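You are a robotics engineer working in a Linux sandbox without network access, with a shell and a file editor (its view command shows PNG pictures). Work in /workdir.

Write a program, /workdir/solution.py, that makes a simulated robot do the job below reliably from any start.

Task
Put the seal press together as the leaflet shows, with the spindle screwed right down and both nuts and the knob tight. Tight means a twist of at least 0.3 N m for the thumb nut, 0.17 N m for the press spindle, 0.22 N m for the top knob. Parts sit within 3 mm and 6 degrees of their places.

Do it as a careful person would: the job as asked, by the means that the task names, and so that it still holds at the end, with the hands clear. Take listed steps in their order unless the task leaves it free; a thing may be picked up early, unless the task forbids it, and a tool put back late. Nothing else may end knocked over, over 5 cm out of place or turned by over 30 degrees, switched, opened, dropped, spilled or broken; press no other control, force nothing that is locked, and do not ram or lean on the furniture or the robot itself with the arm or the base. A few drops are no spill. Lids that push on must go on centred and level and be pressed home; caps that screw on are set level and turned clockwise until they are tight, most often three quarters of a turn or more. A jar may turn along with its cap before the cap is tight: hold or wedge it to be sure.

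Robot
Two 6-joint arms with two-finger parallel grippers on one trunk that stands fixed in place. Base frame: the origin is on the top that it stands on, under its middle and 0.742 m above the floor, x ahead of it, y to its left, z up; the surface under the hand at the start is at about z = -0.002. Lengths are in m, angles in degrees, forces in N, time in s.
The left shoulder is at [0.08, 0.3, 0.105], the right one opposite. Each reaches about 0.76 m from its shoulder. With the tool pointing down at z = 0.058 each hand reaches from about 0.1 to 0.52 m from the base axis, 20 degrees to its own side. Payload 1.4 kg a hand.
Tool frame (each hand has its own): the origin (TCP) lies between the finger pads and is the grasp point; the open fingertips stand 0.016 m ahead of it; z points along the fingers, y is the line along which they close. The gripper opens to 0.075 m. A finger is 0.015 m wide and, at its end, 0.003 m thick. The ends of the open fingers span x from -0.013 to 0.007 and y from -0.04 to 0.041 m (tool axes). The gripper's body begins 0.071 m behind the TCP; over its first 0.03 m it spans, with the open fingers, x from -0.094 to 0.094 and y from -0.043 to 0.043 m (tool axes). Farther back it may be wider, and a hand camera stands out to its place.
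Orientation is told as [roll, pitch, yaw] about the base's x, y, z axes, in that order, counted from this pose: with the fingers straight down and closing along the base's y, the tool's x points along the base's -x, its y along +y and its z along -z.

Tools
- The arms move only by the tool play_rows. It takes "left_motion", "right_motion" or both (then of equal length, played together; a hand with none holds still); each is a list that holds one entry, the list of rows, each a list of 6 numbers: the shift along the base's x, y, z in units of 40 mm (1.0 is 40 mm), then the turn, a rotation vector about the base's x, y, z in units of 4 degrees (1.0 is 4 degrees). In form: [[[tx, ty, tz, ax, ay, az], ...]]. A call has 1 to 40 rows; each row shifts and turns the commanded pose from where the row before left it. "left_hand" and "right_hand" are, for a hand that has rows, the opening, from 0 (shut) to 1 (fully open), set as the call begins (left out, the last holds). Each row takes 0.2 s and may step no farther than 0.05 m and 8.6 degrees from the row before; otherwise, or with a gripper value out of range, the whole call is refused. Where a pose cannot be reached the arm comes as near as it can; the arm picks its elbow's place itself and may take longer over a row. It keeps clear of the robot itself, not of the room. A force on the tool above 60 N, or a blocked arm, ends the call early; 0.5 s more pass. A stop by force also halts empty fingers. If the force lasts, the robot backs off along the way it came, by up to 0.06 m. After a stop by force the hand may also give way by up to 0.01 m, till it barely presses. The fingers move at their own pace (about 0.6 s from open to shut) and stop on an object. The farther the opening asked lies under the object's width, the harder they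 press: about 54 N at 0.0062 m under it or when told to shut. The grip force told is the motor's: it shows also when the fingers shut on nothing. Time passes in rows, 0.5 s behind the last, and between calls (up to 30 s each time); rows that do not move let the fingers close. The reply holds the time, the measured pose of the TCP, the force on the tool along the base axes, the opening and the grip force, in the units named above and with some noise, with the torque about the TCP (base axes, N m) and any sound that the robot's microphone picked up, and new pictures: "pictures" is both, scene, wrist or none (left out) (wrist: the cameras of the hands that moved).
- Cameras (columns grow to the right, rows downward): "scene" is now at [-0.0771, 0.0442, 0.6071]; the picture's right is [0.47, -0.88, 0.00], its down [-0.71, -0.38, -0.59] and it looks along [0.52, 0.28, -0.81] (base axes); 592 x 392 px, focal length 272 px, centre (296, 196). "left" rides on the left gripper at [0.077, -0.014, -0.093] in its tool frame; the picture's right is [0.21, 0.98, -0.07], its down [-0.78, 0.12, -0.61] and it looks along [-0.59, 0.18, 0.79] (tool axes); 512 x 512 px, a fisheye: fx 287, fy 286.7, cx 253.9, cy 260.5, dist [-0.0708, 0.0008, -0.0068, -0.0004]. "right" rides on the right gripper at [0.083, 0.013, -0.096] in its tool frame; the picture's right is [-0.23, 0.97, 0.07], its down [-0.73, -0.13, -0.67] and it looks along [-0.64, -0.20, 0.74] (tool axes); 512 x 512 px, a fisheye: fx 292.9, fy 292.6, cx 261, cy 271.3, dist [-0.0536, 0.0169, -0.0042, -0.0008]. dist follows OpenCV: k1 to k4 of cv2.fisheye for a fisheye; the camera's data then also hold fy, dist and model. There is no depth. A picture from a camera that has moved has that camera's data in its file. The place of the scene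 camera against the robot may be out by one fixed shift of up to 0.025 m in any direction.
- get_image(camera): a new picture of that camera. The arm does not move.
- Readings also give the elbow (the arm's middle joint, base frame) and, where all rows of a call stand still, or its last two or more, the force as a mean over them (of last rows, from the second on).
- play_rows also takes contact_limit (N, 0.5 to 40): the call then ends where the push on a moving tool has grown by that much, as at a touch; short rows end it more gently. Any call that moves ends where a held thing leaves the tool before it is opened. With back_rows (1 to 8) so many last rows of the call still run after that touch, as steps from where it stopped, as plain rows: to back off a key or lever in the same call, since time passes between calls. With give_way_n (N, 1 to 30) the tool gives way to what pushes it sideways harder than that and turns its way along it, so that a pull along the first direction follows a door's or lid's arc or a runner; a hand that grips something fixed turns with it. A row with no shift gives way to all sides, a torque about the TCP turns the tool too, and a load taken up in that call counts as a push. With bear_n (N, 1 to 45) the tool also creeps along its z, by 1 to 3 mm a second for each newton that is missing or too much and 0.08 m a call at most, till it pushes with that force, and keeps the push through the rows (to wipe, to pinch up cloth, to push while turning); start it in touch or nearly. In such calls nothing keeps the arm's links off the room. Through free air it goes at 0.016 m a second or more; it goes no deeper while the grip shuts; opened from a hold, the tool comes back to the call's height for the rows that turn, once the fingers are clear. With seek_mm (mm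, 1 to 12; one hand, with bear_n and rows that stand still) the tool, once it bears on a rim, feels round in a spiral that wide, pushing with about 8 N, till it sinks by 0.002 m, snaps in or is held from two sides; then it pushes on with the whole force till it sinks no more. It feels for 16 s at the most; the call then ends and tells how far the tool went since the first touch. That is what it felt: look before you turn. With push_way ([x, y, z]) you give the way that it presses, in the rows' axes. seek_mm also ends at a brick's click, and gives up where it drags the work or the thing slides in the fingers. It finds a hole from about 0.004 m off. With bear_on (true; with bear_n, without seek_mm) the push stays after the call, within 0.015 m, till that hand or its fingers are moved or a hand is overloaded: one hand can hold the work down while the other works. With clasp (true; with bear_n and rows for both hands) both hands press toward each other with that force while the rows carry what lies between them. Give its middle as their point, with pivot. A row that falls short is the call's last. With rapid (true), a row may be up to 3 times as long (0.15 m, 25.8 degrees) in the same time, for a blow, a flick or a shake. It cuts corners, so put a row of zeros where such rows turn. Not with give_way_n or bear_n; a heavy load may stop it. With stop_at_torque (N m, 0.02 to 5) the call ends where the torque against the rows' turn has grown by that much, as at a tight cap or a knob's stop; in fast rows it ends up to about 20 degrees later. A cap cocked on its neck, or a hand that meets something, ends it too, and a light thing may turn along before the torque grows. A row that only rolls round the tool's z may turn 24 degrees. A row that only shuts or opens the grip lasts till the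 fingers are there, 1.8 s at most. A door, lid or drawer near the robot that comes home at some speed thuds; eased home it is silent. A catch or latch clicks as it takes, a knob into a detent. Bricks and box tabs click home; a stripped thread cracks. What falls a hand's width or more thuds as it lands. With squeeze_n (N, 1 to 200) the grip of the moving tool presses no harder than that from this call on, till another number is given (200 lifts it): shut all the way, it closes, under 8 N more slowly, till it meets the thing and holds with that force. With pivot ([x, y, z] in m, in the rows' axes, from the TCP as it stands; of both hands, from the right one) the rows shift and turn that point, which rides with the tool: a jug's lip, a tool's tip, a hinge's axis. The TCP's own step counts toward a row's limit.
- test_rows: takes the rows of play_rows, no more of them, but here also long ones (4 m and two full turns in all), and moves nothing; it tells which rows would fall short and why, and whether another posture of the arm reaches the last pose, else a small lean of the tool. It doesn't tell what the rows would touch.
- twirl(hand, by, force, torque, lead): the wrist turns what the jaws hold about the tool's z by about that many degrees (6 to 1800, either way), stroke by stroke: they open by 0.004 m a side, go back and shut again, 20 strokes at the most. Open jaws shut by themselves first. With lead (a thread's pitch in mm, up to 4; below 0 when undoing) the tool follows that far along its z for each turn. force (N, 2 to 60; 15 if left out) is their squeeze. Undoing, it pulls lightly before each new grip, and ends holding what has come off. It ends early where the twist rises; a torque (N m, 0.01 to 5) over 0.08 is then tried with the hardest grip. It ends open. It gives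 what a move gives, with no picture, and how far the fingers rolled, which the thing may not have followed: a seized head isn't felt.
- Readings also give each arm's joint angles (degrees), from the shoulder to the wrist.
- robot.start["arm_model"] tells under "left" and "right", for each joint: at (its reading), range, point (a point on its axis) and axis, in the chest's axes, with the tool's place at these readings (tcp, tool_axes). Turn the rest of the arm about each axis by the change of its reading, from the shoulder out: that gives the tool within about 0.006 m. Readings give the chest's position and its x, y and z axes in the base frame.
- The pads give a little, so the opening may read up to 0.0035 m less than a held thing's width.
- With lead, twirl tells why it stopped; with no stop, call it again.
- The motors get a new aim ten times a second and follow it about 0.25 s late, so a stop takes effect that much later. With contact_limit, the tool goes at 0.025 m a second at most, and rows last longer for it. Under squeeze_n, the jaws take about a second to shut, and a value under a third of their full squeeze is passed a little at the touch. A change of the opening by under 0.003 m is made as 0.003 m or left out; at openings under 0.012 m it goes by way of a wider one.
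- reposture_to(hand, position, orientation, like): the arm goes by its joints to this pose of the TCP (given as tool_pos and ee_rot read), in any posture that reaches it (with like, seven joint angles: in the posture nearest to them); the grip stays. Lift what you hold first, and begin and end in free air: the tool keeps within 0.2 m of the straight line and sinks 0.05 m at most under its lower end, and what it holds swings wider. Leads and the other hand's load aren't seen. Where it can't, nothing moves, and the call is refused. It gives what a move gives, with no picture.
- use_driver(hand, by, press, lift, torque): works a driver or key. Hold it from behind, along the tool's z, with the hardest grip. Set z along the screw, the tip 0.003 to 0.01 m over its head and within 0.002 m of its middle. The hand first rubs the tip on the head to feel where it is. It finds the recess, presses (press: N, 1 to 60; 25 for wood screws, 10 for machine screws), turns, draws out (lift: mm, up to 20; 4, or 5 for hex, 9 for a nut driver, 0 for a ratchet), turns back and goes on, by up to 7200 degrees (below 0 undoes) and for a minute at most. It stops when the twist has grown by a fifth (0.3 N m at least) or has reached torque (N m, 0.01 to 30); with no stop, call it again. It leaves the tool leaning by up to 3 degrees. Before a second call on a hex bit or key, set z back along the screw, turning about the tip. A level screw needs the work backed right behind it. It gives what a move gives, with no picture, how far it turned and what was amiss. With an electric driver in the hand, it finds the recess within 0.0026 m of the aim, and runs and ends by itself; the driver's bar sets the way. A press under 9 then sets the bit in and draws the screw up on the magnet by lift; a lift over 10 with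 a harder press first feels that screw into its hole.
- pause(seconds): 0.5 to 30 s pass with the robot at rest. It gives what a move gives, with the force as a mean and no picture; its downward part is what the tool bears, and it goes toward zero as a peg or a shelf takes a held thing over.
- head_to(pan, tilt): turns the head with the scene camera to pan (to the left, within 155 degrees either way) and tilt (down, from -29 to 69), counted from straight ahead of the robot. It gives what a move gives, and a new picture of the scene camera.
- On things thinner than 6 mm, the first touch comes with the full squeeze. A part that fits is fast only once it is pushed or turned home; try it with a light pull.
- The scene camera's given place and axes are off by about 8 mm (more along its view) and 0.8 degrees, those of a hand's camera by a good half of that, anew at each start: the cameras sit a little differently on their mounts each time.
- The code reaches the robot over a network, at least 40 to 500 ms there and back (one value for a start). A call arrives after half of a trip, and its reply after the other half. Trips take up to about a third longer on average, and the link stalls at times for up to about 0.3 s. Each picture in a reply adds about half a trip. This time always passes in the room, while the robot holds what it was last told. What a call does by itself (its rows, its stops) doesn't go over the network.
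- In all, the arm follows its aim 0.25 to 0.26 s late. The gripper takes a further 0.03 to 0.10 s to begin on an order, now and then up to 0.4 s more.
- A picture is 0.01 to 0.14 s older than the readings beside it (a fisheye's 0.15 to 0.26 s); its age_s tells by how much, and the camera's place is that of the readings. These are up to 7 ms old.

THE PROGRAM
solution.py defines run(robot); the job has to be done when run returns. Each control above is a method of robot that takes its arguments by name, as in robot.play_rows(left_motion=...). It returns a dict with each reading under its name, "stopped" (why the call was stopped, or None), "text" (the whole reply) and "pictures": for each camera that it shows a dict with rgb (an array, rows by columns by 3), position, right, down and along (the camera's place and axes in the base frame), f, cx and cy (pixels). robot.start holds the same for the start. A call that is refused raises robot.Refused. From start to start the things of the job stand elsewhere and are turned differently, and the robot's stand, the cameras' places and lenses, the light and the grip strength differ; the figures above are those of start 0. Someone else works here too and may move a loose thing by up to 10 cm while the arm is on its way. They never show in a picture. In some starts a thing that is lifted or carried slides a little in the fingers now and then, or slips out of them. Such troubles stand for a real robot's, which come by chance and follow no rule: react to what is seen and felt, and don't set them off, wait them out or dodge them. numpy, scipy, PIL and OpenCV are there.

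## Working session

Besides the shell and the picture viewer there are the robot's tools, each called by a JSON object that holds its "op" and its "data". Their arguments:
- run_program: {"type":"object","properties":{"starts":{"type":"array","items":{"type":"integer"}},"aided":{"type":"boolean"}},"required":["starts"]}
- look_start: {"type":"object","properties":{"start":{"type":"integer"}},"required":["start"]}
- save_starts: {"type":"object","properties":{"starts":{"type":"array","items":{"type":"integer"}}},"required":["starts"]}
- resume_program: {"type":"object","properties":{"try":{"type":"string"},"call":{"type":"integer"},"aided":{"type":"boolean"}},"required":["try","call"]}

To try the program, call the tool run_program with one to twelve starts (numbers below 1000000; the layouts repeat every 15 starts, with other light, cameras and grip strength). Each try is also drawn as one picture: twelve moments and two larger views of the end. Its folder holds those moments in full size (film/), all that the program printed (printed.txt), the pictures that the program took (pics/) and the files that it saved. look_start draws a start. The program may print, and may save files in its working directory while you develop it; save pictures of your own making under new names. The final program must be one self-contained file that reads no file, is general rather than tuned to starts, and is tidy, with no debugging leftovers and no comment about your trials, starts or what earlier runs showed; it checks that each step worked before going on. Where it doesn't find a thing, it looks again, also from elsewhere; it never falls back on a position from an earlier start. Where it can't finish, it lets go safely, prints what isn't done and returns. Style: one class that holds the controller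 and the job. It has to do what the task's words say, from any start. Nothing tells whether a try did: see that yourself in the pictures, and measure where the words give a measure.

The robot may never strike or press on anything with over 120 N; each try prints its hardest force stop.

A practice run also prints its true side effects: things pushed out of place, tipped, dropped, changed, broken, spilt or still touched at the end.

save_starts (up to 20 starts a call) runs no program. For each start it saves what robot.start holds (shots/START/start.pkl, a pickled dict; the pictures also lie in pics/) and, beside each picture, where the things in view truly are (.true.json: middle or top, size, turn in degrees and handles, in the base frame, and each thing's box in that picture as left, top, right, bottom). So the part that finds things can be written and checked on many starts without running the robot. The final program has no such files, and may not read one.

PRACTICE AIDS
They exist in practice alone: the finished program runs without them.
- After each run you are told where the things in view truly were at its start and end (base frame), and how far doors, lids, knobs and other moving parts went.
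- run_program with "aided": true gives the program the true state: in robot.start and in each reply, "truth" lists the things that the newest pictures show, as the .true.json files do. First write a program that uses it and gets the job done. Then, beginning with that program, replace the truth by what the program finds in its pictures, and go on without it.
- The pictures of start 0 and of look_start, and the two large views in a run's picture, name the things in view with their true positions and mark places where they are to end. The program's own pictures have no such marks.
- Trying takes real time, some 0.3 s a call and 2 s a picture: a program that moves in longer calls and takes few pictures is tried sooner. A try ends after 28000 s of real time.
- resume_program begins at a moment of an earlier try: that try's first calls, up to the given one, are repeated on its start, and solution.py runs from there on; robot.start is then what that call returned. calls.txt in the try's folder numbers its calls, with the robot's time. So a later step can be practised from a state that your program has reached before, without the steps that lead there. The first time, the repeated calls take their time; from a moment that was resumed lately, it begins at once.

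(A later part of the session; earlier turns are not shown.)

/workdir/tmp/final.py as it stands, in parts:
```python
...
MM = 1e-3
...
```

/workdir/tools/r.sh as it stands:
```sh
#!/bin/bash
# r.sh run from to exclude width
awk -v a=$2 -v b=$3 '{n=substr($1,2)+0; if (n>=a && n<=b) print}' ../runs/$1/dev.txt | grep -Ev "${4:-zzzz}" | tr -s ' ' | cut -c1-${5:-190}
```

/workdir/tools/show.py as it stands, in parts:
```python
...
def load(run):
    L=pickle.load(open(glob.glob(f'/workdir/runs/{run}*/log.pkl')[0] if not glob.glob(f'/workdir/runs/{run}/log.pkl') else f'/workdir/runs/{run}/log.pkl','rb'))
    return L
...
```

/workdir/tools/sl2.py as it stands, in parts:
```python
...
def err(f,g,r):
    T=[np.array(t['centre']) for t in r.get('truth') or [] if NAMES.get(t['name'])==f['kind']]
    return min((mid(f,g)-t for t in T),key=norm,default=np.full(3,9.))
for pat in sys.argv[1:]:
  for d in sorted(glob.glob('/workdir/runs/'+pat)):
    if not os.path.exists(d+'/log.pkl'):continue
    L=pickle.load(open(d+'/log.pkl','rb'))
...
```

```bash
cd /workdir/tools && cat > sl3.py <<'EOF'
import sys;pats=sys.argv[1:];sys.argv=sys.argv[:1]
from sl2 import *
out=[]
for pat in pats:
  for d in sorted(glob.glob('/workdir/runs/'+pat)):
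    if not os.path.exists(d+'/log.pkl'):continue
    L=pickle.load(open(d+'/log.pkl','rb'))
    E=[(i,err(f,f['frame'],r)) for i,(n,k,r) in enumerate(L) for f in r.get('fits',[]) if f['ok'] and not f['held'] and f['camera']!='scene']
    for i,(n,k,r) in enumerate(L):
        F=[f for f in r.get('fits',[]) if f['held'] and f['kind'] in ('nut','knob','die')]
        if not F:continue
        f=F[0];b=np.median([e for j,e in sorted(E,key=lambda e:abs(e[0]-i))[:12]],0)
        e=err(f,f['frame'],r)-b
        out.append((f['kind'],f['score'],f['support'].mean()))
        if f['score']<.6:print(d.split('/')[-1].replace('_start',':'),i,f['kind'],f"{f['score']:.2f} share {f['support'].mean():.2f}",(e/MM).round().astype(int),f"-> {F[-1]['score']:.2f} {F[-1]['support'].mean():.2f}")
for k in ('nut','knob','die'):print(k,np.percentile([o[2] for o in out if o[0]==k],[1,5,25,50]))
EOF
python3 sl3.py '04[23]_*' '03[56]_*' '028_*' 2>&1 | tr -s ' ' | cut -c1-100 | head -70
```

```text
042:100 568 knob 0.55 share 0.53 [-1 0 1] -> 0.55 0.53
042:101 908 knob 0.06 share 0.13 [2 0 4] -> 0.99 0.99
042:97 434 nut 0.55 share 0.70 [-3 0 1] -> 0.82 0.82
042:97 436 nut 0.41 share 0.38 [-3 -7 2] -> 0.41 0.38
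042:97 455 nut 0.30 share 0.56 [-1 -8 0] -> 0.30 0.56
042:98 89 die 0.12 share 0.23 [0 0 3] -> 0.92 0.92
042:98 471 nut 0.39 share 0.36 [1 2 9] -> 0.88 0.88
043:108 665 knob 0.58 share 0.53 [-2 0 3] -> 0.58 0.53
043:111 612 knob 0.53 share 0.80 [ 0 -1 1] -> 0.53 0.80
043:112 406 nut 0.48 share 0.60 [-2 0 0] -> 0.77 0.77
043:112 408 nut 0.48 share 0.45 [-3 -7 2] -> 0.71 0.69
043:113 584 nut 0.54 share 0.51 [1 1 1] -> 0.88 0.87
036:82 521 nut 0.58 share 0.61 [ 0 -2 3] -> 0.58 0.61
036:82 536 nut 0.52 share 0.54 [ 0 -2 4] -> 0.84 0.84
nut [0.56 0.73 0.91 0.96]
knob [0.54 0.77 0.87 0.91]
die [0.78 0.86 0.92 0.95]
```

```bash
cd /workdir/tools && cat d3.py; python3 d3.py 043_start105 194 226 sleeve | cut -c1-170; ./r.sh 043_start105 342 408 "see |> hover|locate|off \[" 190 | sed 's/ M \[[^]]*\]//' | tail -22
```

```text
# d3.py run a b name : per call pose of the tool and truth of a thing
from sol import *
import sys
run=sys.argv[1];a,b=map(int,sys.argv[2:4]);name=sys.argv[4]
L=pickle.load(open(f'../runs/{run}/log.pkl','rb'))
for i in range(a,min(b,len(L))):
    n,k,r=L[i];h=[h for h in HANDS if h+'_motion' in k]
    if not h: continue
    h=h[0];T=told_tool(r,h)
    print(i,len(k[h+'_motion'][0]),(T[:3,3]/MM).round(),'z',T[:3,2].round(2),'F',r[h+'_force'],'w',r[h+'_grip_width'],r[h+'_grip_force'],k.get('squeeze_n',''),[(t['centre'],t['yaw'],t['tilt']) for t in r.get('truth') or [] if NAMES.get(t['name'])==name])
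194 1 [412. 209. 110.] z [ 0.07 -0.01 -1.  ] F [1.6, -1.1, -0.1] w 0.0221 16.6  [([0.33, 0.126, 0.034], 2.0, 0), ([0.414, 0.204, 0.094], -177.0, 0)]
195 5 [409. 210. 110.] z [ 0.07 -0.01 -1.  ] F [5.0, -1.7, 1.7] w 0.0221 16.4  [([0.33, 0.126, 0.034], 2.0, 0), ([0.411, 0.206, 0.094], -177.0, 1)]
196 1 [410. 210. 110.] z [ 0.07 -0.01 -1.  ] F [4.7, -1.2, 0.3] w 0.0221 15.7  [([0.33, 0.126, 0.034], 2.0, 0), ([0.412, 0.206, 0.094], -177.0, 1)]
197 1 [409. 211. 108.] z [ 0.07 -0.   -1.  ] F [5.3, -2.4, 1.1] w 0.0221 16.4  [([0.33, 0.126, 0.034], 2.0, 0), ([0.411, 0.207, 0.092], -177.0, 1)]
198 1 [409. 211. 108.] z [ 0.07 -0.   -1.  ] F [-4.3, 0.3, 0.0] w 0.0221 15.8  [([0.33, 0.126, 0.034], 2.0, 0), ([0.411, 0.207, 0.093], -177.0, 1)]
199 1 [410. 212. 107.] z [ 0.08 -0.   -1.  ] F [3.2, -1.5, 3.9] w 0.0221 16.1  [([0.33, 0.126, 0.034], 2.0, 0), ([0.412, 0.207, 0.091], -177.0, 1)]
200 1 [410. 212. 106.] z [ 0.08 -0.   -1.  ] F [4.4, -0.5, 6.2] w 0.0221 16.1  [([0.33, 0.126, 0.034], 2.0, 0), ([0.412, 0.207, 0.091], -177.0, 1)]
201 9 [410. 212. 107.] z [ 0.07 -0.   -1.  ] F [2.7, -0.5, 7.2] w 0.0221 16.4  [([0.33, 0.126, 0.034], 2.0, 0), ([0.412, 0.207, 0.091], -177.0, 1)]
202 1 [410. 211. 107.] z [ 0.07 -0.   -1.  ] F [0.3, 0.3, 1.4] w 0.0221 16.0  [([0.33, 0.126, 0.034], 2.0, 0), ([0.412, 0.207, 0.091], -177.0, 1)]
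203 1 [410. 211. 107.] z [ 0.07 -0.   -1.  ] F [4.3, -0.5, 6.3] w 0.0221 16.3  [([0.33, 0.126, 0.034], 2.0, 0), ([0.412, 0.207, 0.091], -177.0, 1)]
204 3 [410. 212. 111.] z [ 0.07 -0.   -1.  ] F [-3.6, 0.5, -2.4] w 0.0221 15.6  [([0.33, 0.126, 0.034], 2.0, 0), ([0.413, 0.207, 0.096], -177.0, 1)]
205 5 [409. 210. 109.] z [ 0.06 -0.01 -1.  ] F [-0.8, -0.3, 1.4] w 0.0221 16.1  [([0.33, 0.126, 0.034], 2.0, 0), ([0.411, 0.205, 0.094], -178.0, 0)]
206 1 [409. 210. 109.] z [ 0.06 -0.01 -1.  ] F [-1.5, -0.4, 0.7] w 0.0221 16.4  [([0.33, 0.126, 0.034], 2.0, 0), ([0.411, 0.205, 0.094], -177.0, 0)]
207 4 [410. 209. 110.] z [ 0.06 -0.   -1.  ] F [0.6, -0.3, 1.5] w 0.0221 16.4  [([0.33, 0.126, 0.034], 2.0, 0), ([0.412, 0.205, 0.095], -177.0, 0)]
208 1 [410. 210. 109.] z [ 0.06 -0.   -1.  ] F [0.8, -0.6, 1.6] w 0.0221 16.4  [([0.33, 0.126, 0.034], 2.0, 0), ([0.412, 0.205, 0.094], -177.0, 0)]
209 1 [411. 209. 109.] z [ 0.06 -0.   -1.  ] F [-0.4, -0.6, 1.7] w 0.0221 16.0  [([0.33, 0.126, 0.034], 2.0, 0), ([0.413, 0.205, 0.093], -177.0, 0)]
210 1 [411. 209. 107.] z [ 0.06 -0.   -1.  ] F [-0.3, -0.3, 2.1] w 0.0221 15.9  [([0.33, 0.126, 0.034], 2.0, 0), ([0.413, 0.205, 0.092], -177.0, 0)]
211 1 [411. 209. 106.] z [ 0.07 -0.01 -1.  ] F [3.9, -2.7, 9.1] w 0.0221 16.9  [([0.33, 0.126, 0.034], 2.0, 0), ([0.414, 0.205, 0.091], -177.0, 1)]
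212 9 [411. 209. 106.] z [ 0.07 -0.   -1.  ] F [2.9, -0.6, 7.1] w 0.0221 16.4  [([0.33, 0.126, 0.034], 2.0, 0), ([0.413, 0.205, 0.091], -177.0, 1)]
213 1 [412. 209. 108.] z [ 0.07 -0.   -1.  ] F [-5.2, 0.6, -2.2] w 0.0221 16.1  [([0.33, 0.126, 0.034], 2.0, 0), ([0.414, 0.205, 0.093], -177.0, 1)]
214 2 [411. 210. 111.] z [ 0.07 -0.   -1.  ] F [-5.2, 2.5, -3.1] w 0.0221 16.6  [([0.33, 0.126, 0.034], 2.0, 0), ([0.413, 0.205, 0.096], -177.0, 0)]
215 5 [408. 209. 108.] z [ 0.05 -0.   -1.  ] F [-3.5, 0.2, -1.0] w 0.0221 16.8  [([0.33, 0.126, 0.034], 2.0, 0), ([0.409, 0.204, 0.092], -177.0, 1)]
216 5 [410. 210. 110.] z [ 0.06 -0.01 -1.  ] F [-2.0, 0.5, 0.0] w 0.0221 16.4  [([0.33, 0.126, 0.034], 2.0, 0), ([0.412, 0.206, 0.095], -177.0, 0)]
217 1 [411. 210. 110.] z [ 0.07 -0.01 -1.  ] F [-2.0, 0.4, 0.8] w 0.0221 16.4  [([0.33, 0.126, 0.034], 2.0, 0), ([0.413, 0.206, 0.095], -177.0, 1)]
218 1 [411. 210. 109.] z [ 0.07 -0.01 -1.  ] F [-0.7, -0.2, 1.8] w 0.0221 16.2  [([0.33, 0.126, 0.034], 2.0, 0), ([0.414, 0.206, 0.094], -177.0, 1)]
219 1 [412. 209. 108.] z [ 0.07 -0.01 -1.  ] F [-1.2, -0.1, 1.4] w 0.0221 16.8  [([0.33, 0.126, 0.034], 2.0, 0), ([0.415, 0.206, 0.093], -177.0, 1)]
220 9 [411. 209. 107.] z [ 0.07 -0.01 -1.  ] F [3.5, -0.6, 4.2] w 0.0221 16.5  [([0.33, 0.126, 0.034], 2.0, 0), ([0.414, 0.206, 0.091], -177.0, 1)]
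221 1 [411. 209. 107.] z [ 0.07 -0.01 -1.  ] F [4.0, -1.1, 3.6] w 0.0221 16.5  [([0.33, 0.126, 0.034], 2.0, 0), ([0.414, 0.206, 0.091], -177.0, 1)]
222 1 [411. 210. 107.] z [ 0.07 -0.01 -1.  ] F [4.9, -1.2, 6.0] w 0.0221 15.5  [([0.33, 0.126, 0.034], 2.0, 0), ([0.414, 0.206, 0.091], -177.0, 1)]
223 3 [410. 211. 111.] z [ 0.07 -0.   -1.  ] F [-4.0, 1.2, -2.6] w 0.0221 16.7  [([0.33, 0.126, 0.034], 2.0, 0), ([0.413, 0.206, 0.096], -177.0, 1)]
224 5 [410. 208. 107.] z [ 0.05 -0.01 -1.  ] F [-0.9, -0.3, 1.3] w 0.0221 15.6  [([0.33, 0.126, 0.034], 2.0, 0), ([0.412, 0.204, 0.092], -177.0, 1)]
225 5 [411. 209. 112.] z [ 0.06 -0.   -1.  ] F [-4.8, 0.4, -0.3] w 0.0221 16.1  [([0.33, 0.126, 0.034], 2.0, 0), ([0.413, 0.205, 0.096], -177.0, 0)]
[368 487s] < take None w 22.4 F [4.4 0.8 0.6] tcp [390.1 364. 69.2] part [167.4 137.6 42.4] tilt [-0.4 -0.1] yaw -43.4 [0.393 0.365 0.051] yaw -177.0 tilt 0
[368 487s] > bring sleeve 62 [-1. -0. 31.5]
[370 491s] < bring [57.2 0. 20.3] w 22.1 F [-1.2 -0.2 0.0] tcp [408.4 204.7 139.3] part [59.1 1.3 118.3] tilt [0.4 -0.6] yaw -60.1 [0.411 0.204 0.122] yaw 157.0 tilt 0
[370 491s] > set_on sleeve [57.2 0. 20.3]
[370 491s] > pass_gate left [57.2 0. 20.3] 0.1005
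[374 496s] < hover None w 22.1 F [0.9 -0.5 -0.5] tcp [410.5 205.1 135.7] part [61.5 -0.6 114.3] tilt [-0.2 0.3] yaw -60.2 [0.413 0.204 0.117] yaw 157.0 tilt 0
[379 501s] < pass_gate [57.2 0. 20.3] w 22.1 F [1.6 -0.8 -0.6] tcp [410.2 205.3 126.4] part [61.3 -0.1 104.2] tilt [-0.1 0.1] yaw -60.0 [0.412 0.205 0.108] yaw 157.0 tilt 
[379 501s] > pass_gate left [57.2 0. 20.3] 0.0775
[384 508s] < hover None w 22.1 F [4.1 -1.0 1.3] tcp [411.2 205.8 112.6] part [62.6 -0.7 89.1] tilt [-0.2 0.2] yaw -59.8 [0.414 0.206 0.094] yaw 158.0 tilt 0
[391 516s] < pass_gate [57.2 0. 20.3] w 22.1 F [5.8 -1.7 0.9] tcp [410.4 206.7 103.5] part [62.5 0.7 79.2] tilt [0. 0.1] yaw -59.8 [0.412 0.206 0.085] yaw 158.0 tilt 0
[391 516s] > push_home left [57.2 0. 20.3]
[404 530s] < push_home None w 22.1 F [3.7 -0.5 10.0] tcp [410.2 206.4 51.8] part [62.1 0.9 23.2] tilt [0.2 -0.3] yaw -59.1 [0.412 0.206 0.034] yaw 158.0 tilt 0
[404 530s] > let_go left True 0.0300
[406 532s] < let_go None w 33.9 F [0.3 -0.4 -2.7] tcp [414.4 207.4 78.3]
[406 532s] < set_on None w 33.9 F [0.3 -0.4 -2.7] tcp [414.4 207.4 78.3] [0.412 0.206 0.034] yaw 159.0 tilt 0
[406 532s] > height_on_seat sleeve 62
[408 535s] < height_on_seat 0.0006 w 74.8 F [-0.5 -0.2 -0.3] tcp [409.1 207.1 93.4] [0.412 0.206 0.034] yaw 159.0 tilt 0
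[408 535s] === MARK plate cpu 38 wall 668
[408 535s] k 0.9215 table [-0.81] base [370.38 165.24 -1.51] 44.73
[408 535s] > height_on_seat plate 0
[408 535s] < height_on_seat None w 74.8 F [-0.5 -0.2 -0.3] tcp [409.1 207.1 93.4] [0.244 0.224 0.014] yaw 58.0 tilt 0
[408 535s] > make_ready plate 0
```

```bash
cd /workdir && wc -l src/*.py && cat src/70_job.py
```

```text
   125 src/10_geometry.py
    86 src/20_shapes.py
   127 src/30_fit.py
    76 src/35_detect.py
   110 src/40_arm.py
    45 src/45_parts.py
   390 src/50_core.py
   216 src/60_find.py
   745 src/70_job.py
  1920 total

    # ------------------------------------------------------------ choosing a grasp

    def grasp(self, kind, spins, tilts):
        """Poses of the tool on a part, in the part's axes. They come from its top, from its side or from its foot."""
        end = np.sign(np.cos(tilts)) * (np.abs(np.cos(tilts)) > np.cos(STEEPEST))
        height = PARTS[kind].grip * self.mm + 0.002 * np.abs(np.sin(2 * tilts)) * end - 0.003 * (end < 0)
        return shift(z=height) @ turn(Z, spins) @ turn(Y, -tilts) @ DOWN @ shift(z=-0.005 - 0.003 * np.abs(end))

    def grasps(self, kind, place):
        """The grasps from above and with level jaws on a part at that place, and their tilts against its axis."""
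        up = place[2, :3]
        spins = heading(up) + np.arange(24) * 15 * DEG if kind in ROUND else (0, np.pi)
        spins, tilts = np.array(list(product(spins, np.arange(-24, 24) * 7.5 * DEG))).T
        grasps = self.grasp(kind, spins, tilts)
        if kind in HEIGHTS and abs(up[1]) > 0.7:
            on_side = shift(z=HEIGHTS[kind] / 2 * self.mm) @ turn(X, -np.sign(up[1]) * np.pi / 2)
            grasps, tilts = on_side @ shift(z=0.005 - MIDDLES[kind]) @ grasps, np.full(len(tilts), np.pi / 2)
        level = np.abs(grasps[:, :3, 1] @ up) < (0.2 if kind in ROUND else 0.72)
        good = level & (grasps[:, :3, 2] @ up < -np.cos(STEEPEST))
        return grasps[good], tilts[good]

    def span(self, thing, grasp):
        """How far apart the fingers are in that grasp."""
        on_side = thing.kind in HEIGHTS and abs(grasp[2, 1]) > 0.7
        return (HEIGHTS[thing.kind] if on_side else PARTS[thing.kind].width) * self.mm

    def rate(self, arm, tools, lifts, width, *spared):
        """A cost for each pose at which to grip or let go, coming from that far off. It grows near the joints' ends,
        near other things, and near poses that have led to trouble."""
        low, high = self.posture(arm, tools), self.posture(arm, pose(position=lifts) @ tools)
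        slack = np.minimum(joint_room(low), joint_room(high))
        cost = np.where(slack > 0, np.abs(low[:, 5]) + np.maximum(4 - slack / DEG, 0) / 2, np.inf)
        snags = sum(norm(gap(snag, tools) / np.repeat([0.04, 20 * DEG], 3)) < 1 for snag in self.snags)
        cost += np.where(snags < 2, 4 * snags, np.inf)
        good = np.flatnonzero(np.isfinite(cost))
        if len(good):
            *obstacles, table = self.obstacles(arm, *spared)
            room = room_between(*self.body(arm, [*low[good], *high[good]], width), obstacles).reshape(2, -1).min(0)
            cost[good] += np.interp(room, (0, 0.003, 0.012), (9, 3, 0), left=np.inf)
            points, radii = self.body(arm, low[good], width)
            margins = np.minimum(radii - 0.0025, 0.004)  # only the fingertips may come right down to the table
            cost[good] += np.where(room_between(points, radii + margins, [table]) > 0, 0, np.inf)
        return cost

    def lifts(self, kind, places, grasps):
        """The way by which the hand comes and goes: along the fingers, but straight up from the spindle's block."""
        standing = (places[..., 2, 2:3] > 0.7) & (kind == "spindle")
        return np.where(standing, 0.04 * Z, 0.035 * unit(0.5 * Z - (places @ grasps)[..., :3, 2]))

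    def rate_grasps(self, arm, thing, places, grasps):
        width = PARTS[thing.kind].width * self.mm + 0.014
        return self.rate(arm, places @ grasps, self.lifts(thing.kind, places, grasps), width, thing)

    def seats(self, kind, x):
        """The poses, in the base's axes, in which a part may go home."""
        centre, spins = [x * self.mm, 0], np.arange(0, 360, 15 if kind in ROUND else 90 if kind in HOSTS else 180) * DEG
        for host in self.things:
            if host.fitted and host.kind == HOSTS.get(kind):
                place = inverse(self.place(self.base)) @ self.place(host)
                centre, spins = carry(place, Z * 0.04)[:2], spins + wrap(heading(place[:, 0]), np.pi / 2)
        return shift(*centre, PARTS[kind].seat * self.mm) @ turn(Z, spins)

    def nearest_seat(self, thing, x):
        seats = self.seats(thing.kind, x)
        return seats[norm(gap(self.spot(thing), seats)[:, 3:]).argmin()]

    def rate_seats(self, thing, seats, grasp):
        arm, part, tools = self.worker, PARTS[thing.kind], self.place(self.base) @ seats @ grasp
        lift = Z * ((part.gates[0] - part.seat) * self.mm + 0.01)
        cost = self.rate(arm, tools, lift, part.width * self.mm + 0.01, thing)
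        if thing.kind in CAPS:  # the hand has to be able to turn on from there
            return np.max([np.roll(cost, step) for step in range(9)], 0)
        if thing.kind == "fly arm" and self.the("knob").rest is not None:  # its balls shouldn't bar the way to the knob
            balls = carry(seats, np.outer(ENDS["fly arm"], X) * self.mm) - self.spot(self.the("knob"))[:3, 3]
            cost += 100 * np.maximum(0.1 - norm(balls[..., :2]).min(1), 0)
        return cost + 12 * norm((seats @ grasp @ arm.lens)[:, :2, 3])

    def choose_grasp(self, thing, place, x):
        """The best grasp by which the working arm can take a part at that place and also fit it, if there is one."""
        grasps, tilts = self.grasps(thing.kind, place)
        cost = self.rate_grasps(self.worker, thing, place, grasps)
        cost += np.where(np.abs(tilts) < 70 * DEG, np.abs(tilts) / (8 * DEG), np.inf)
        seats, best, least = self.seats(thing.kind, x), None, np.inf
        while cost.min(initial=np.inf) < least:
            index = cost.argmin()
            total = cost[index] + self.rate_seats(thing, seats, grasps[index]).min()
            if total < least:
                best, least = grasps[index], total
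            cost[tilts == tilts[index]] = np.inf
        return best

    # ------------------------------------------------------------ taking a part

    def reach_for(self, arm, thing, grasp):
        """Brings the open fingers round a part, by sight."""
        opening, lift = PARTS[thing.kind].width * self.mm + 0.014, self.lifts(thing.kind, self.place(thing), grasp)
        self.travel(arm, self.nearest_posture(arm, shift(*lift) @ self.place(thing) @ grasp), opening)
        for share in (0.9, 0.6, 0.6):
            self.settle(arm, shift(*share * lift) @ self.place(thing) @ grasp, -unit(lift))
            self.expect(thing, self.place(thing), (2, 2, 1, 0.3, 0.3, 1))
            if self.sight(thing, self.look(arm), 0.55 * CLEAR[thing.kind]) is False:
                raise RuntimeError(f"the {thing.kind} is not where it was")
            if share < 0.9 and norm(np.cross(unit(lift), (self.tool(arm) - self.place(thing) @ grasp)[:3, 3])) < 0.003:
                break
        self.close_in(arm, self.place(thing) @ grasp)
        if (self.tool(arm) - self.place(thing) @ grasp)[2, 3] > 0.005:
            raise RuntimeError(f"the fingers met something at the {thing.kind}")

    def seize(self, arm, thing, grasp):
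        """Shuts the fingers on a part, which squares it and centres it between them."""
        self.reach_for(arm, thing, grasp)
        self.grip(arm, 0, PARTS[thing.kind].squeeze)
        hold, planned, pivot = inverse(self.tool(arm)) @ self.place(thing), inverse(grasp), carry(grasp, 0.008 * Z)
        rotation = (turn(Y, -gap(grasp, inverse(hold))[4]) @ planned)[:3, :3]
        arm.held, arm.seized = thing, pose(rotation, carry(hold, pivot) * [1, 0, 1] - rotation @ pivot)
        self.expect(thing, self.tool(arm) @ arm.seized, np.zeros(6))
        self.check_grip(arm)

    def take(self, arm, thing, grasp):
        self.seize(arm, thing, grasp)
        self.move_by(arm, self.lifts(thing.kind, self.place(thing), grasp))
        self.sight_load(arm, self.look(arm))

    def holds(self, arm, thing):
        return abs(arm.width + 0.0012 - self.span(thing, inverse(self.place(thing)) @ self.tool(arm))) < 0.004

    def check_grip(self, arm):
        if not self.holds(arm, arm.held):
            raise RuntimeError(f"the {arm.held.kind} is not in the fingers")

    def sight_load(self, arm, picture):
        """Finds how the part sits in the fingers, also if it has slid."""
        self.check_grip(arm)
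        thing, last, first = arm.held, self.place(arm.held), self.tool(arm) @ arm.seized
        steady, slid = (0.7, 0.7, 0.7, 0.5, 0.5 if thing.kind in ROUND else 1.5, 0.5), (8, 1, 8, 1, 9, 1)
        for place, spread, least in ((last, steady, 0.55), (first, steady, 0.7), (last, slid, 0.64),
                                     (last, steady, 0.55 * CLEAR[thing.kind])):
            self.expect(thing, place, spread)
            if self.sight(thing, picture, least) is not False:
                return
        raise RuntimeError(f"the {thing.kind} sits badly in the fingers")

    def let_go(self, arm, fitted, lift=0.04):
        thing, place = arm.held, self.place(arm.held)
        self.grip(arm, arm.width + 0.012)
        arm.held, thing.fitted = None, fitted
        self.expect(thing, place, (1.5, 1.5, 1.5, 1, 1, 1))
        self.move_by(arm, lift * Z)

    # ------------------------------------------------------------ getting a part to where it can be taken

    def rim(self, thing):
        return np.vstack([part.points[::8] for part in SHAPES[thing.kind]]) * self.size

    def room_for(self, arm, thing, places):
        """How far a part at each of these places would be from everything else on the table."""
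        return room_between(carry(np.array(places), self.rim(thing)), 0, self.obstacles(arm, thing)[:-1])

    def free_places(self, arm, thing, face):
        """Places near the base where an arm might lay a part down on that face, the handiest first."""
        spins, *spots = np.array(list(product(np.arange(0, 360, 30) * DEG, *[np.arange(-0.3, 0.31, 0.025)] * 2))).T
        places = self.resting(thing.kind, face, self.middle(self.base) + np.c_[(*spots, 0 * spins)], spins)
        working, own = (norm(places[:, :2, 3] - side.foot[:2]) for side in (self.worker, arm))
        in_reach = (np.abs(working - 0.33) < 0.14) & (own < 0.52) & (places[:, 0, 3] > 0.08)
        good = in_reach & (np.abs(np.hypot(*spots) - 0.22) < 0.1)
        room = self.room_for(arm, thing, places[good])
        cost = np.abs(working - 0.33)[good] + 0.3 * norm(places[good, :3, 3] - self.middle(thing)) - 10 * room
        return places[good][np.argsort(np.where(room > 0.012, cost, np.inf))[:min(np.count_nonzero(room > 0.012), 200)]]

    @staticmethod
    def release(places, grasp):
        """Where to let go of a part for it to rest at these places: a little askew, if the hand leans too far."""
        tools = places @ grasp
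        lean = np.arctan2(tools[..., 2, 0], -tools[..., 2, 2])
        askew = np.clip(np.clip(lean, -45 * DEG, 36 * DEG) - lean, -14 * DEG, 14 * DEG)
        return shift(z=0.003) @ tools @ turn(Y, askew) @ inverse(grasp)

    def places_for(self, arm, thing, places, grasp):
        """Those of the places at which that grasp can let go from above, the best first."""
        places = places @ turn(Z, -heading(grasp[:, 2]) * (thing.kind in ROUND))
        places = places[(self.release(places, grasp) @ grasp)[:, 2, 2] < -np.cos(STEEPEST)]
        cost = self.rate_grasps(arm, thing, self.release(places, grasp), grasp) + np.arange(len(places)) / 50
        return places[np.argsort(cost)[:np.isfinite(cost).sum()]]

    def put_down(self, arm, place):
        thing = arm.held
        spot = inverse(self.place(self.base)) @ self.release(place, self.hold(arm))
        self.travel(arm, self.nearest_posture(arm, self.hand_for(arm, shift(z=0.025) @ spot)))
        self.hover(arm, shift(z=0.006) @ spot, 0.005, 0)
        self.sink(arm, spot[2, 3] - 0.011)
        self.let_go(arm, False)
        self.expect(thing, place, (4, 4, 1, 1, 1, 4))

    def staging(self, thing, x):
        """An arm, a grasp and a place on the table that bring a part nearer to being taken for fitting, or None."""
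        def fits(goal):
            return self.choose_grasp(thing, goal, x) is not None

        def stands_up(goal):
            holds, leans = self.grasps(thing.kind, goal)
            return self.rate_grasps(self.worker, thing, goal, holds[np.abs(leans) < 55 * DEG]).min() < 2
        place = self.place(thing)
        grasps, tilts = self.grasps(thing.kind, place)
        quarters = 1 - round(place[2, 2])
        aims = [(0, fits), (90, stands_up), (90, lambda goal: True)][:1 + quarters]
        if thing.kind == "spindle":
            aims = [(90, fits)]
        elif quarters and thing.kind not in ROUND:
            aims = [(FACES[thing.kind][quarters], lambda goal: self.turning(thing, goal))]
        for (face, serves), arm in product(aims, (self.worker, self.other(self.worker))):
            cost = self.rate_grasps(arm, thing, place, grasps)
            cost += np.arccos(-0.999 * (place @ grasps)[:, 2, 2]) / (15 * DEG)
            cost[np.abs(np.abs(tilts) - face * DEG) > 55 * DEG] = np.inf
            places = self.free_places(arm, thing, face)
            for index in np.argsort(cost)[:min(np.isfinite(cost).sum(), 8)]:
                goals = self.places_for(arm, thing, places, grasps[index])
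                for goal in filter(serves, goals[::len(goals) // 40 + 1] if face else goals[:6]):
                    return arm, grasps[index], goal
        return None

    def turning(self, thing, place):
        """How the working arm can get a long part from its side or its back onto its foot, if there is room for it:
        poses of the tool for a light grip, in which the part swivels, and then for a firm one."""
        arm, kind, options = self.worker, thing.kind, []
        if kind in ROUND or place[2, 2] > 0.5 or is_leaning(kind, place):
            return None
        if place[2, 2] > -0.5:  # tilted over its lower edge
            edge = shift(y=-np.sign(place[2, 1]) * PARTS[kind].width / 2 * self.mm)
            tilts = -np.sign(place[2, 1]) * np.linspace(0, np.arccos(place[2, 2]) - 37 * DEG, 6)
            places = place @ edge @ turn(X, tilts) @ inverse(edge)
            options = [(places[:1] @ grasp, places @ grasp, places) for grasp in self.grasps(kind, place)[0]]
        else:  # raised by one end, swung through and laid down end over end
            middle, arc = carry(place, Z * MIDDLES[kind] * self.size), np.linspace(0, np.pi / 2, 7)
            rest = self.table_height + MIDDLES[kind] * self.size + 0.003 - middle[2]
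            along = np.r_[60, 60, 78 - 138 * np.sin(arc)] * self.mm
            up = np.r_[0, rest + 160 * self.mm * np.cos([0, *arc])]
            slopes = turn(Y, np.minimum(np.pi / 2 - arc, 55 * DEG))
            for end, spin, lean in product((0, np.pi), (0, np.pi), np.arange(-22, 78, 11)):
                frame = shift(*middle) @ turn(Z, heading(place[:, 0]) + end)
< truncated lines 252-470 >
... show it.
        Gives the seat as it was felt."""
        for attempt, offset in enumerate(SEARCH):
            self.hover(arm, shift(*offset, gate + 0.004 - seat[2, 3]) @ seat, 0.7 * MM, (2, 1, 0, 0)[attempt % 4])
            self.sink(arm, gate - 0.005)
            if self.spot(arm.held)[2, 3] > gate - 0.003:
                self.stir(arm, 8 * DEG if arm.held.kind == "fly arm" else DEG)
                self.sink(arm, gate - 0.005)
            if self.spot(arm.held)[2, 3] < gate - 0.003:
                return shift(*offset) @ seat
            self.lower(arm, gate + 0.004)
            arm.aim = arm.joints
        raise RuntimeError(f"the {arm.held.kind} does not go on")

    def push_home(self, arm, seat):
        """Lowers the held part as far as it goes. Where it binds, it is stirred and centred anew in turn."""
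        for attempt in range(7):
            if self.sink(arm, seat[2, 3] + 0.003, 0.005):
                self.sink(arm, seat[2, 3] - 0.005)
            height = (self.spot(arm.held) - seat)[2, 3]
            if height < 0.002 + attempt * 0.4 * MM:
                return
            if attempt % 2:
                self.hover(arm, shift(z=height + 0.002) @ seat, 0.7 * MM, 1)
            else:
                self.stir(arm, DEG)

    def bring(self, thing, x, grasp):
        """Carries the held part over its seat, and gives that seat."""
        arm, part, seats = self.worker, PARTS[thing.kind], self.seats(thing.kind, x)
        as_held, as_planned = (self.rate_seats(thing, seats, hold) for hold in (self.hold(arm), grasp))
        seat = seats[np.minimum(as_held, as_planned + 10).argmin()]
        above = shift(z=(part.gates[0] - part.seat) * self.mm + 0.012) @ seat
        self.travel(arm, self.nearest_posture(arm, self.hand_for(arm, above)))
        self.inspect(arm)
        return seat

    def set_on(self, thing, seat):
        """Threads the held part on from where it is, and lets go of it."""
        arm = self.worker
        gates = [gate * self.mm for gate in PARTS[thing.kind].gates if gate * self.mm < self.spot(thing)[2, 3] + 0.003]
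        if thing.kind in CAPS:
            self.start_thread(arm, seat, PARTS[thing.kind].gates[0] * self.mm)
        else:
            for gate in gates:
                seat = self.pass_gate(arm, seat, gate)
            self.push_home(arm, shift(z=SPINDLE_THREAD * self.mm * (thing.kind == "spindle")) @ seat)
        self.let_go(arm, True, 0.03)

    def seize_again(self, thing, x):
        """Takes hold of a part that is on the press."""
        grasp = self.choose_grasp(thing, self.place(thing), x)
        if grasp is None:
            raise RuntimeError(f"there is no room to take hold of the {thing.kind}")
        self.seize(self.worker, thing, grasp)
        self.inspect(self.worker)

    # ------------------------------------------------------------ screwing

    def arc(self, arm, thing, tool, angles):
        """Postures that turn a pose of the tool about a part's axis, and follow its thread."""
        centre = shift(*self.place(thing)[:3, 3])
        lead = shift(z=angles * PARTS[thing.kind].pitch * MM / (2 * np.pi))
        return self.posture(arm, lead @ centre @ turn(Z, angles) @ inverse(centre) @ tool)

    def sweep(self, arm, thing, tool, margin=1):
        """The angles, falling, through which that pose of the tool can be turned about a part, with so many mm and
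        degrees to spare."""
        angles = np.arange(48, -49, -1) * 5 * DEG
        postures, opening = self.arc(arm, thing, tool, angles), PARTS[thing.kind].width * self.mm + 0.012
        room = room_between(*self.body(arm, postures, opening), self.obstacles(arm, thing))
        jumps = norm(np.gradient(postures, axis=0)) > 15 * DEG
        bad = (joint_room(postures) < margin * DEG) | (room < margin * MM) | jumps
        run = np.cumsum(bad)
        return angles[(run == run[48]) & ~bad & ~bad[48]]

    def stroke(self, arm, thing, tool, angles, stride=1.7, **options):
        path = spread_rows([arm.aim, *self.arc(arm, thing, tool, angles)], stride)
        return self.follow(arm, path, rapid=True, **options)

    def is_fast(self, arm):
        """Pulls lightly on the held part, which comes up if it is loose."""
        rest = self.spot(arm.held)[2, 3]
        for lift in np.arange(1, 11, 1.5) * MM:
            if self.lower(arm, rest + lift) < -0.005 or self.push(arm) < -12:
                self.lower(arm, rest)
                return True
        return False

    def start_thread(self, arm, seat, gate):
        """Sets the held part on its thread and turns it till a light pull shows that it has caught."""
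        thing = arm.held
        for offset in SEARCH[:5]:
            self.hover(arm, shift(*offset, gate + 0.004 - seat[2, 3]) @ seat, 0.7 * MM, 2)
            self.sink(arm, seat[2, 3])
            tool = self.tool(arm, arm.aim)
            sweeps = self.sweep(arm, thing, tool), self.sweep(arm, thing, tool, -2)[:-3]
            angles = max((np.r_[0, sweep[sweep < 0]] for sweep in sweeps), key=len)
            self.stroke(arm, thing, tool, angles, 1, stop_at_torque=0.25)
            if self.is_fast(arm):
                return
            self.stroke(arm, thing, shift(z=0.012) @ tool, angles[::-1])
            arm.aim = arm.joints
        thing.upended = thing.fallen  # it looks much the same upside down
        raise RuntimeError(f"the {thing.kind} does not catch its thread")

    def screw_down(self, thing, x):
        """Turns a part that sits on its thread, stroke by stroke, till it is tight."""
        arm, part, seat = self.worker, PARTS[thing.kind], self.place(self.base) @ self.seats(thing.kind, x)[0]
        self.expect(thing, shift(z=0.014) @ seat, np.zeros(6))
        upright = shift(*seat[:3, 3]) @ turn(Z, heading(seat[:3, 3] - arm.foot))
        spins, tilts = np.array(list(product((0, -70, 70), (0, 6, 12, 18, 24, 30)))).T * DEG
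        tools = upright @ self.grasp(thing.kind, spins, tilts)
        options = [(tool, self.sweep(arm, thing, tool), tilt) for tool, tilt in zip(tools, tilts)]
        tool, angles, _ = max(options, key=lambda option: len(option[1]) - option[2] / (2 * DEG))
        if len(angles) < 4:
            raise RuntimeError(f"there is no room to turn the {thing.kind}")
        opening, now, drags, tight = part.width * self.mm + 0.012, 0, [0.05], False
        self.travel(arm, self.nearest_posture(arm, tool @ shift(z=-0.04)), opening)
        self.settle(arm, tool @ shift(z=-0.025), tool[:3, 2])
        self.close_in(arm, tool)
        for _ in range(int(9 * 2 * np.pi / np.ptp(angles))):
            self.stroke(arm, thing, tool, angles[angles >= now][::-1])
            arm.aim = arm.joints
            self.grip(arm, 0, 25)
            if not self.holds(arm, thing):
                self.lose(thing, seat @ shift(y=0.03))
                raise RuntimeError(f"the {thing.kind} is not on its thread")
            start = heading(self.tool(arm)[:, 1])
            free = self.stroke(arm, thing, shift(z=-MM) @ tool, angles, stop_at_torque=0.2)
            drags += [self.twist(arm)] * free
            self.grip(arm, opening)
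            now = angles[0] - max(wrap(start - heading(self.tool(arm)[:, 1]) - 3) + 3, 0)
            if not free:
                now, tight = self.tighten(thing, tool, now, angles, np.median(drags) + part.twist)
            if tight:
                return self.move_by(arm, -0.035 * self.tool(arm)[:3, 2])
        raise RuntimeError(f"the {thing.kind} does not get tight")

    def twist(self, arm):
        return self.reply[arm.hand + "_ft_torque"][2]

    def tighten(self, thing, tool, now, angles, needed):
        """Turns on in small steps with the hardest grip, till the twist is well over what is needed or the pads slip.
        Tells the angle reached and whether the part is tight."""
        arm, start, twists = self.worker, min(angles[0], angles.mean() + 25 * DEG), []
        self.stroke(arm, thing, tool, np.linspace(now, start, 12))
        arm.aim = arm.joints
        self.grip(arm, 0)
        for now in angles[angles < start][:14]:
            self.follow(arm, self.arc(arm, thing, tool, np.array([now])))
            twists.append(self.twist(arm) - needed)
            if np.count_nonzero(np.array(twists) > 0.25) > 1 or twists[-1] > 0.4:
                break
        self.grip(arm, arm.width + 0.013)
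        return now, max(twists) > 0.08

    def find_square(self):
        """Learns how the square of the spindle has come to stand."""
        spindle, vote = self.the("spindle"), 0
        for roll in (-60, -20, 20, 60):
            picture = self.view(self.worker, self.middle(spindle), 0.05, roll * DEG, 15 * DEG)
            self.sight_all(picture)
            vote += square_vote(picture, rescaled(inverse(self.camera(picture)) @ self.place(spindle), 1 / self.size))
        self.expect(spindle, self.place(spindle) @ turn(Z, np.angle(vote) / 4), (0.3, 0.3, 0.5, 0.2, 0.2, 0))

    # ------------------------------------------------------------ the job

    def lose(self, thing, place):
        """A part may have fallen from that place: it is to be looked for down there."""
        thing.fitted, thing.found, thing.upended, thing.fallen = False, False, False, True
        middle = carry(place, [Z * MIDDLES[thing.kind]])
        self.expect(thing, self.resting(thing.kind, FACES[thing.kind][0], middle, heading(place[:, 0]))[0], np.zeros(6))

    def suppose(self, thing, seat, height):
        self.expect(thing, self.place(self.base) @ shift(z=height) @ seat, (1, 1, 2, 1, 1, 1.5))

    def sight_on_seat(self, thing, seat, picture):
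        """Looks for a part's outline and paint at every height over its seat, and tells whether it is there."""
        part, paint, likeness = PARTS[thing.kind], SHAPES[thing.kind][0].paint, {}
        maps = paint_maps(picture, self.unexplained(picture)[1], 120)
        probes = {paint: top_points(SHAPES[thing.kind], 0.2, 48)[paint]}
        for height in np.arange(0, part.gates[0] - part.seat + 3, 4) * self.mm:
            self.suppose(thing, seat, height)
            fit = self.trace(thing, picture)
            if fit and fit.score > 0.55 and paint_shares(picture, maps, probes, fit.frame[None]) > 0.2:
                likeness[height] = fit.score + 0.05 * (height == 0)
        self.suppose(thing, seat, max(likeness, key=likeness.get, default=0))
        return bool(likeness and self.sight(thing, picture))

    def height_on_seat(self, thing, x):
        """How far above its seat the cameras show a part to sit, or None if it isn't on there."""
        if thing.rest is None:
            self.lose(thing, self.place(self.base) @ self.seats(thing.kind, x)[0])
        seat, heights = self.nearest_seat(thing, x), []
        *aside, height = (self.spot(thing) - seat)[:3, 3]
        if norm(aside) > 0.02:
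            return None
        thing.fitted = thing.found = True
        for roll in (0, 60, -60):
            self.suppose(thing, seat, max(height, 0, *heights))
            picture = self.view(self.worker, self.middle(thing), 0.05, roll * DEG, 15 * DEG)
            self.sight(self.base, picture)
            if self.sight_on_seat(thing, seat, picture):
                heights.append((self.spot(thing) - seat)[2, 3])
                if heights[-1] < HOME_WITHIN:
                    return heights[-1]
        if not heights:
            return self.lose(thing, self.place(self.base) @ seat @ shift(y=0.03))
        self.suppose(thing, seat, np.median(heights))
        return np.median(heights)

    def lay_aside(self, arm):
        """Lifts the held part clear of the press and lays it on the table, if there is a place for it."""
        thing, spot, grasp = arm.held, self.spot(arm.held), self.hold(arm)
        lift = max(0.12 * self.size * (norm(spot[:2, 3]) < 0.08) - spot[2, 3], 0.02)
        self.close_in(arm, shift(z=lift) @ self.tool(arm))
        for face in FACES[thing.kind]:
            for place in self.places_for(arm, thing, self.free_places(arm, thing, face), grasp):
                return self.put_down(arm, place)

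    def recover(self):
        """Frees the hands after any trouble: lays down what they hold, and lifts them."""
        for arm in self.arms:
            thing, arm.aim = arm.held, arm.joints
            if thing and arm.width > 0.008:
                with suppress(RuntimeError):
                    self.lay_aside(arm)
            if arm.held:
                place, arm.held = self.place(thing), None
                self.lose(thing, place)
            if thing and not thing.found or self.clearance(arm, [arm.joints], self.obstacles(arm))[0] < 0.015:
                with suppress(RuntimeError):
                    self.grip(arm, arm.width + 0.012)
                    self.close_in(arm, shift(z=0.04) @ self.tool(arm))

    def step(self, kind, x):
        """Fits the nearest loose part of that kind, x mm from the middle of the base."""
        def distance(thing):
            return 1 if thing.rest is None else norm(self.middle(thing) - self.middle(self.base))
        self.snags = []
        self.fit(min((thing for thing in self.kit if thing.kind == kind and not thing.fitted), key=distance), x)

    def fit(self, thing, x):
        """Gets a part home. Each round begins with a look at its seat, and does what is still missing."""
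        threaded = loose = PARTS[thing.kind].pitch > 0
        for _ in range(14):
            try:
                height = self.height_on_seat(thing, x)
                if height is None:
                    grasp, loose = self.prepare(thing, x), threaded
                    self.take(self.worker, thing, grasp)
                    self.set_on(thing, self.bring(thing, x, grasp))
                elif height < HOME_WITHIN and not loose:
                    return self.done.add((thing.kind, x))
                elif threaded:
                    self.screw_down(thing, x)
                    loose = False
                else:
                    self.seize_again(thing, x)
                    self.set_on(thing, self.nearest_seat(thing, x))
            except (RuntimeError, ValueError) as trouble:
                print(f"Trouble: {trouble}.")
                self.snags += [self.tool(arm) for arm in self.arms if not (arm.held or thing.fitted)]
                self.recover()
        raise RuntimeError(f"the {thing.kind} could not be fitted")

    def open_steps(self):
        return [step for step in STEPS if step not in self.done]

    def work(self):
        try:
            self.survey()
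            while self.open_steps():
                self.step(*self.open_steps()[0])
            print("The seal press is put together.")
        except Exception as trouble:
            print(f"Stopped: {trouble}. Not done:", ", ".join(kind for kind, _ in self.open_steps()))
            with suppress(Exception):
                self.recover()
        for arm in self.arms:
            with suppress(Exception):
                self.park(arm)


def run(robot):
    SealPress(robot).work()
```

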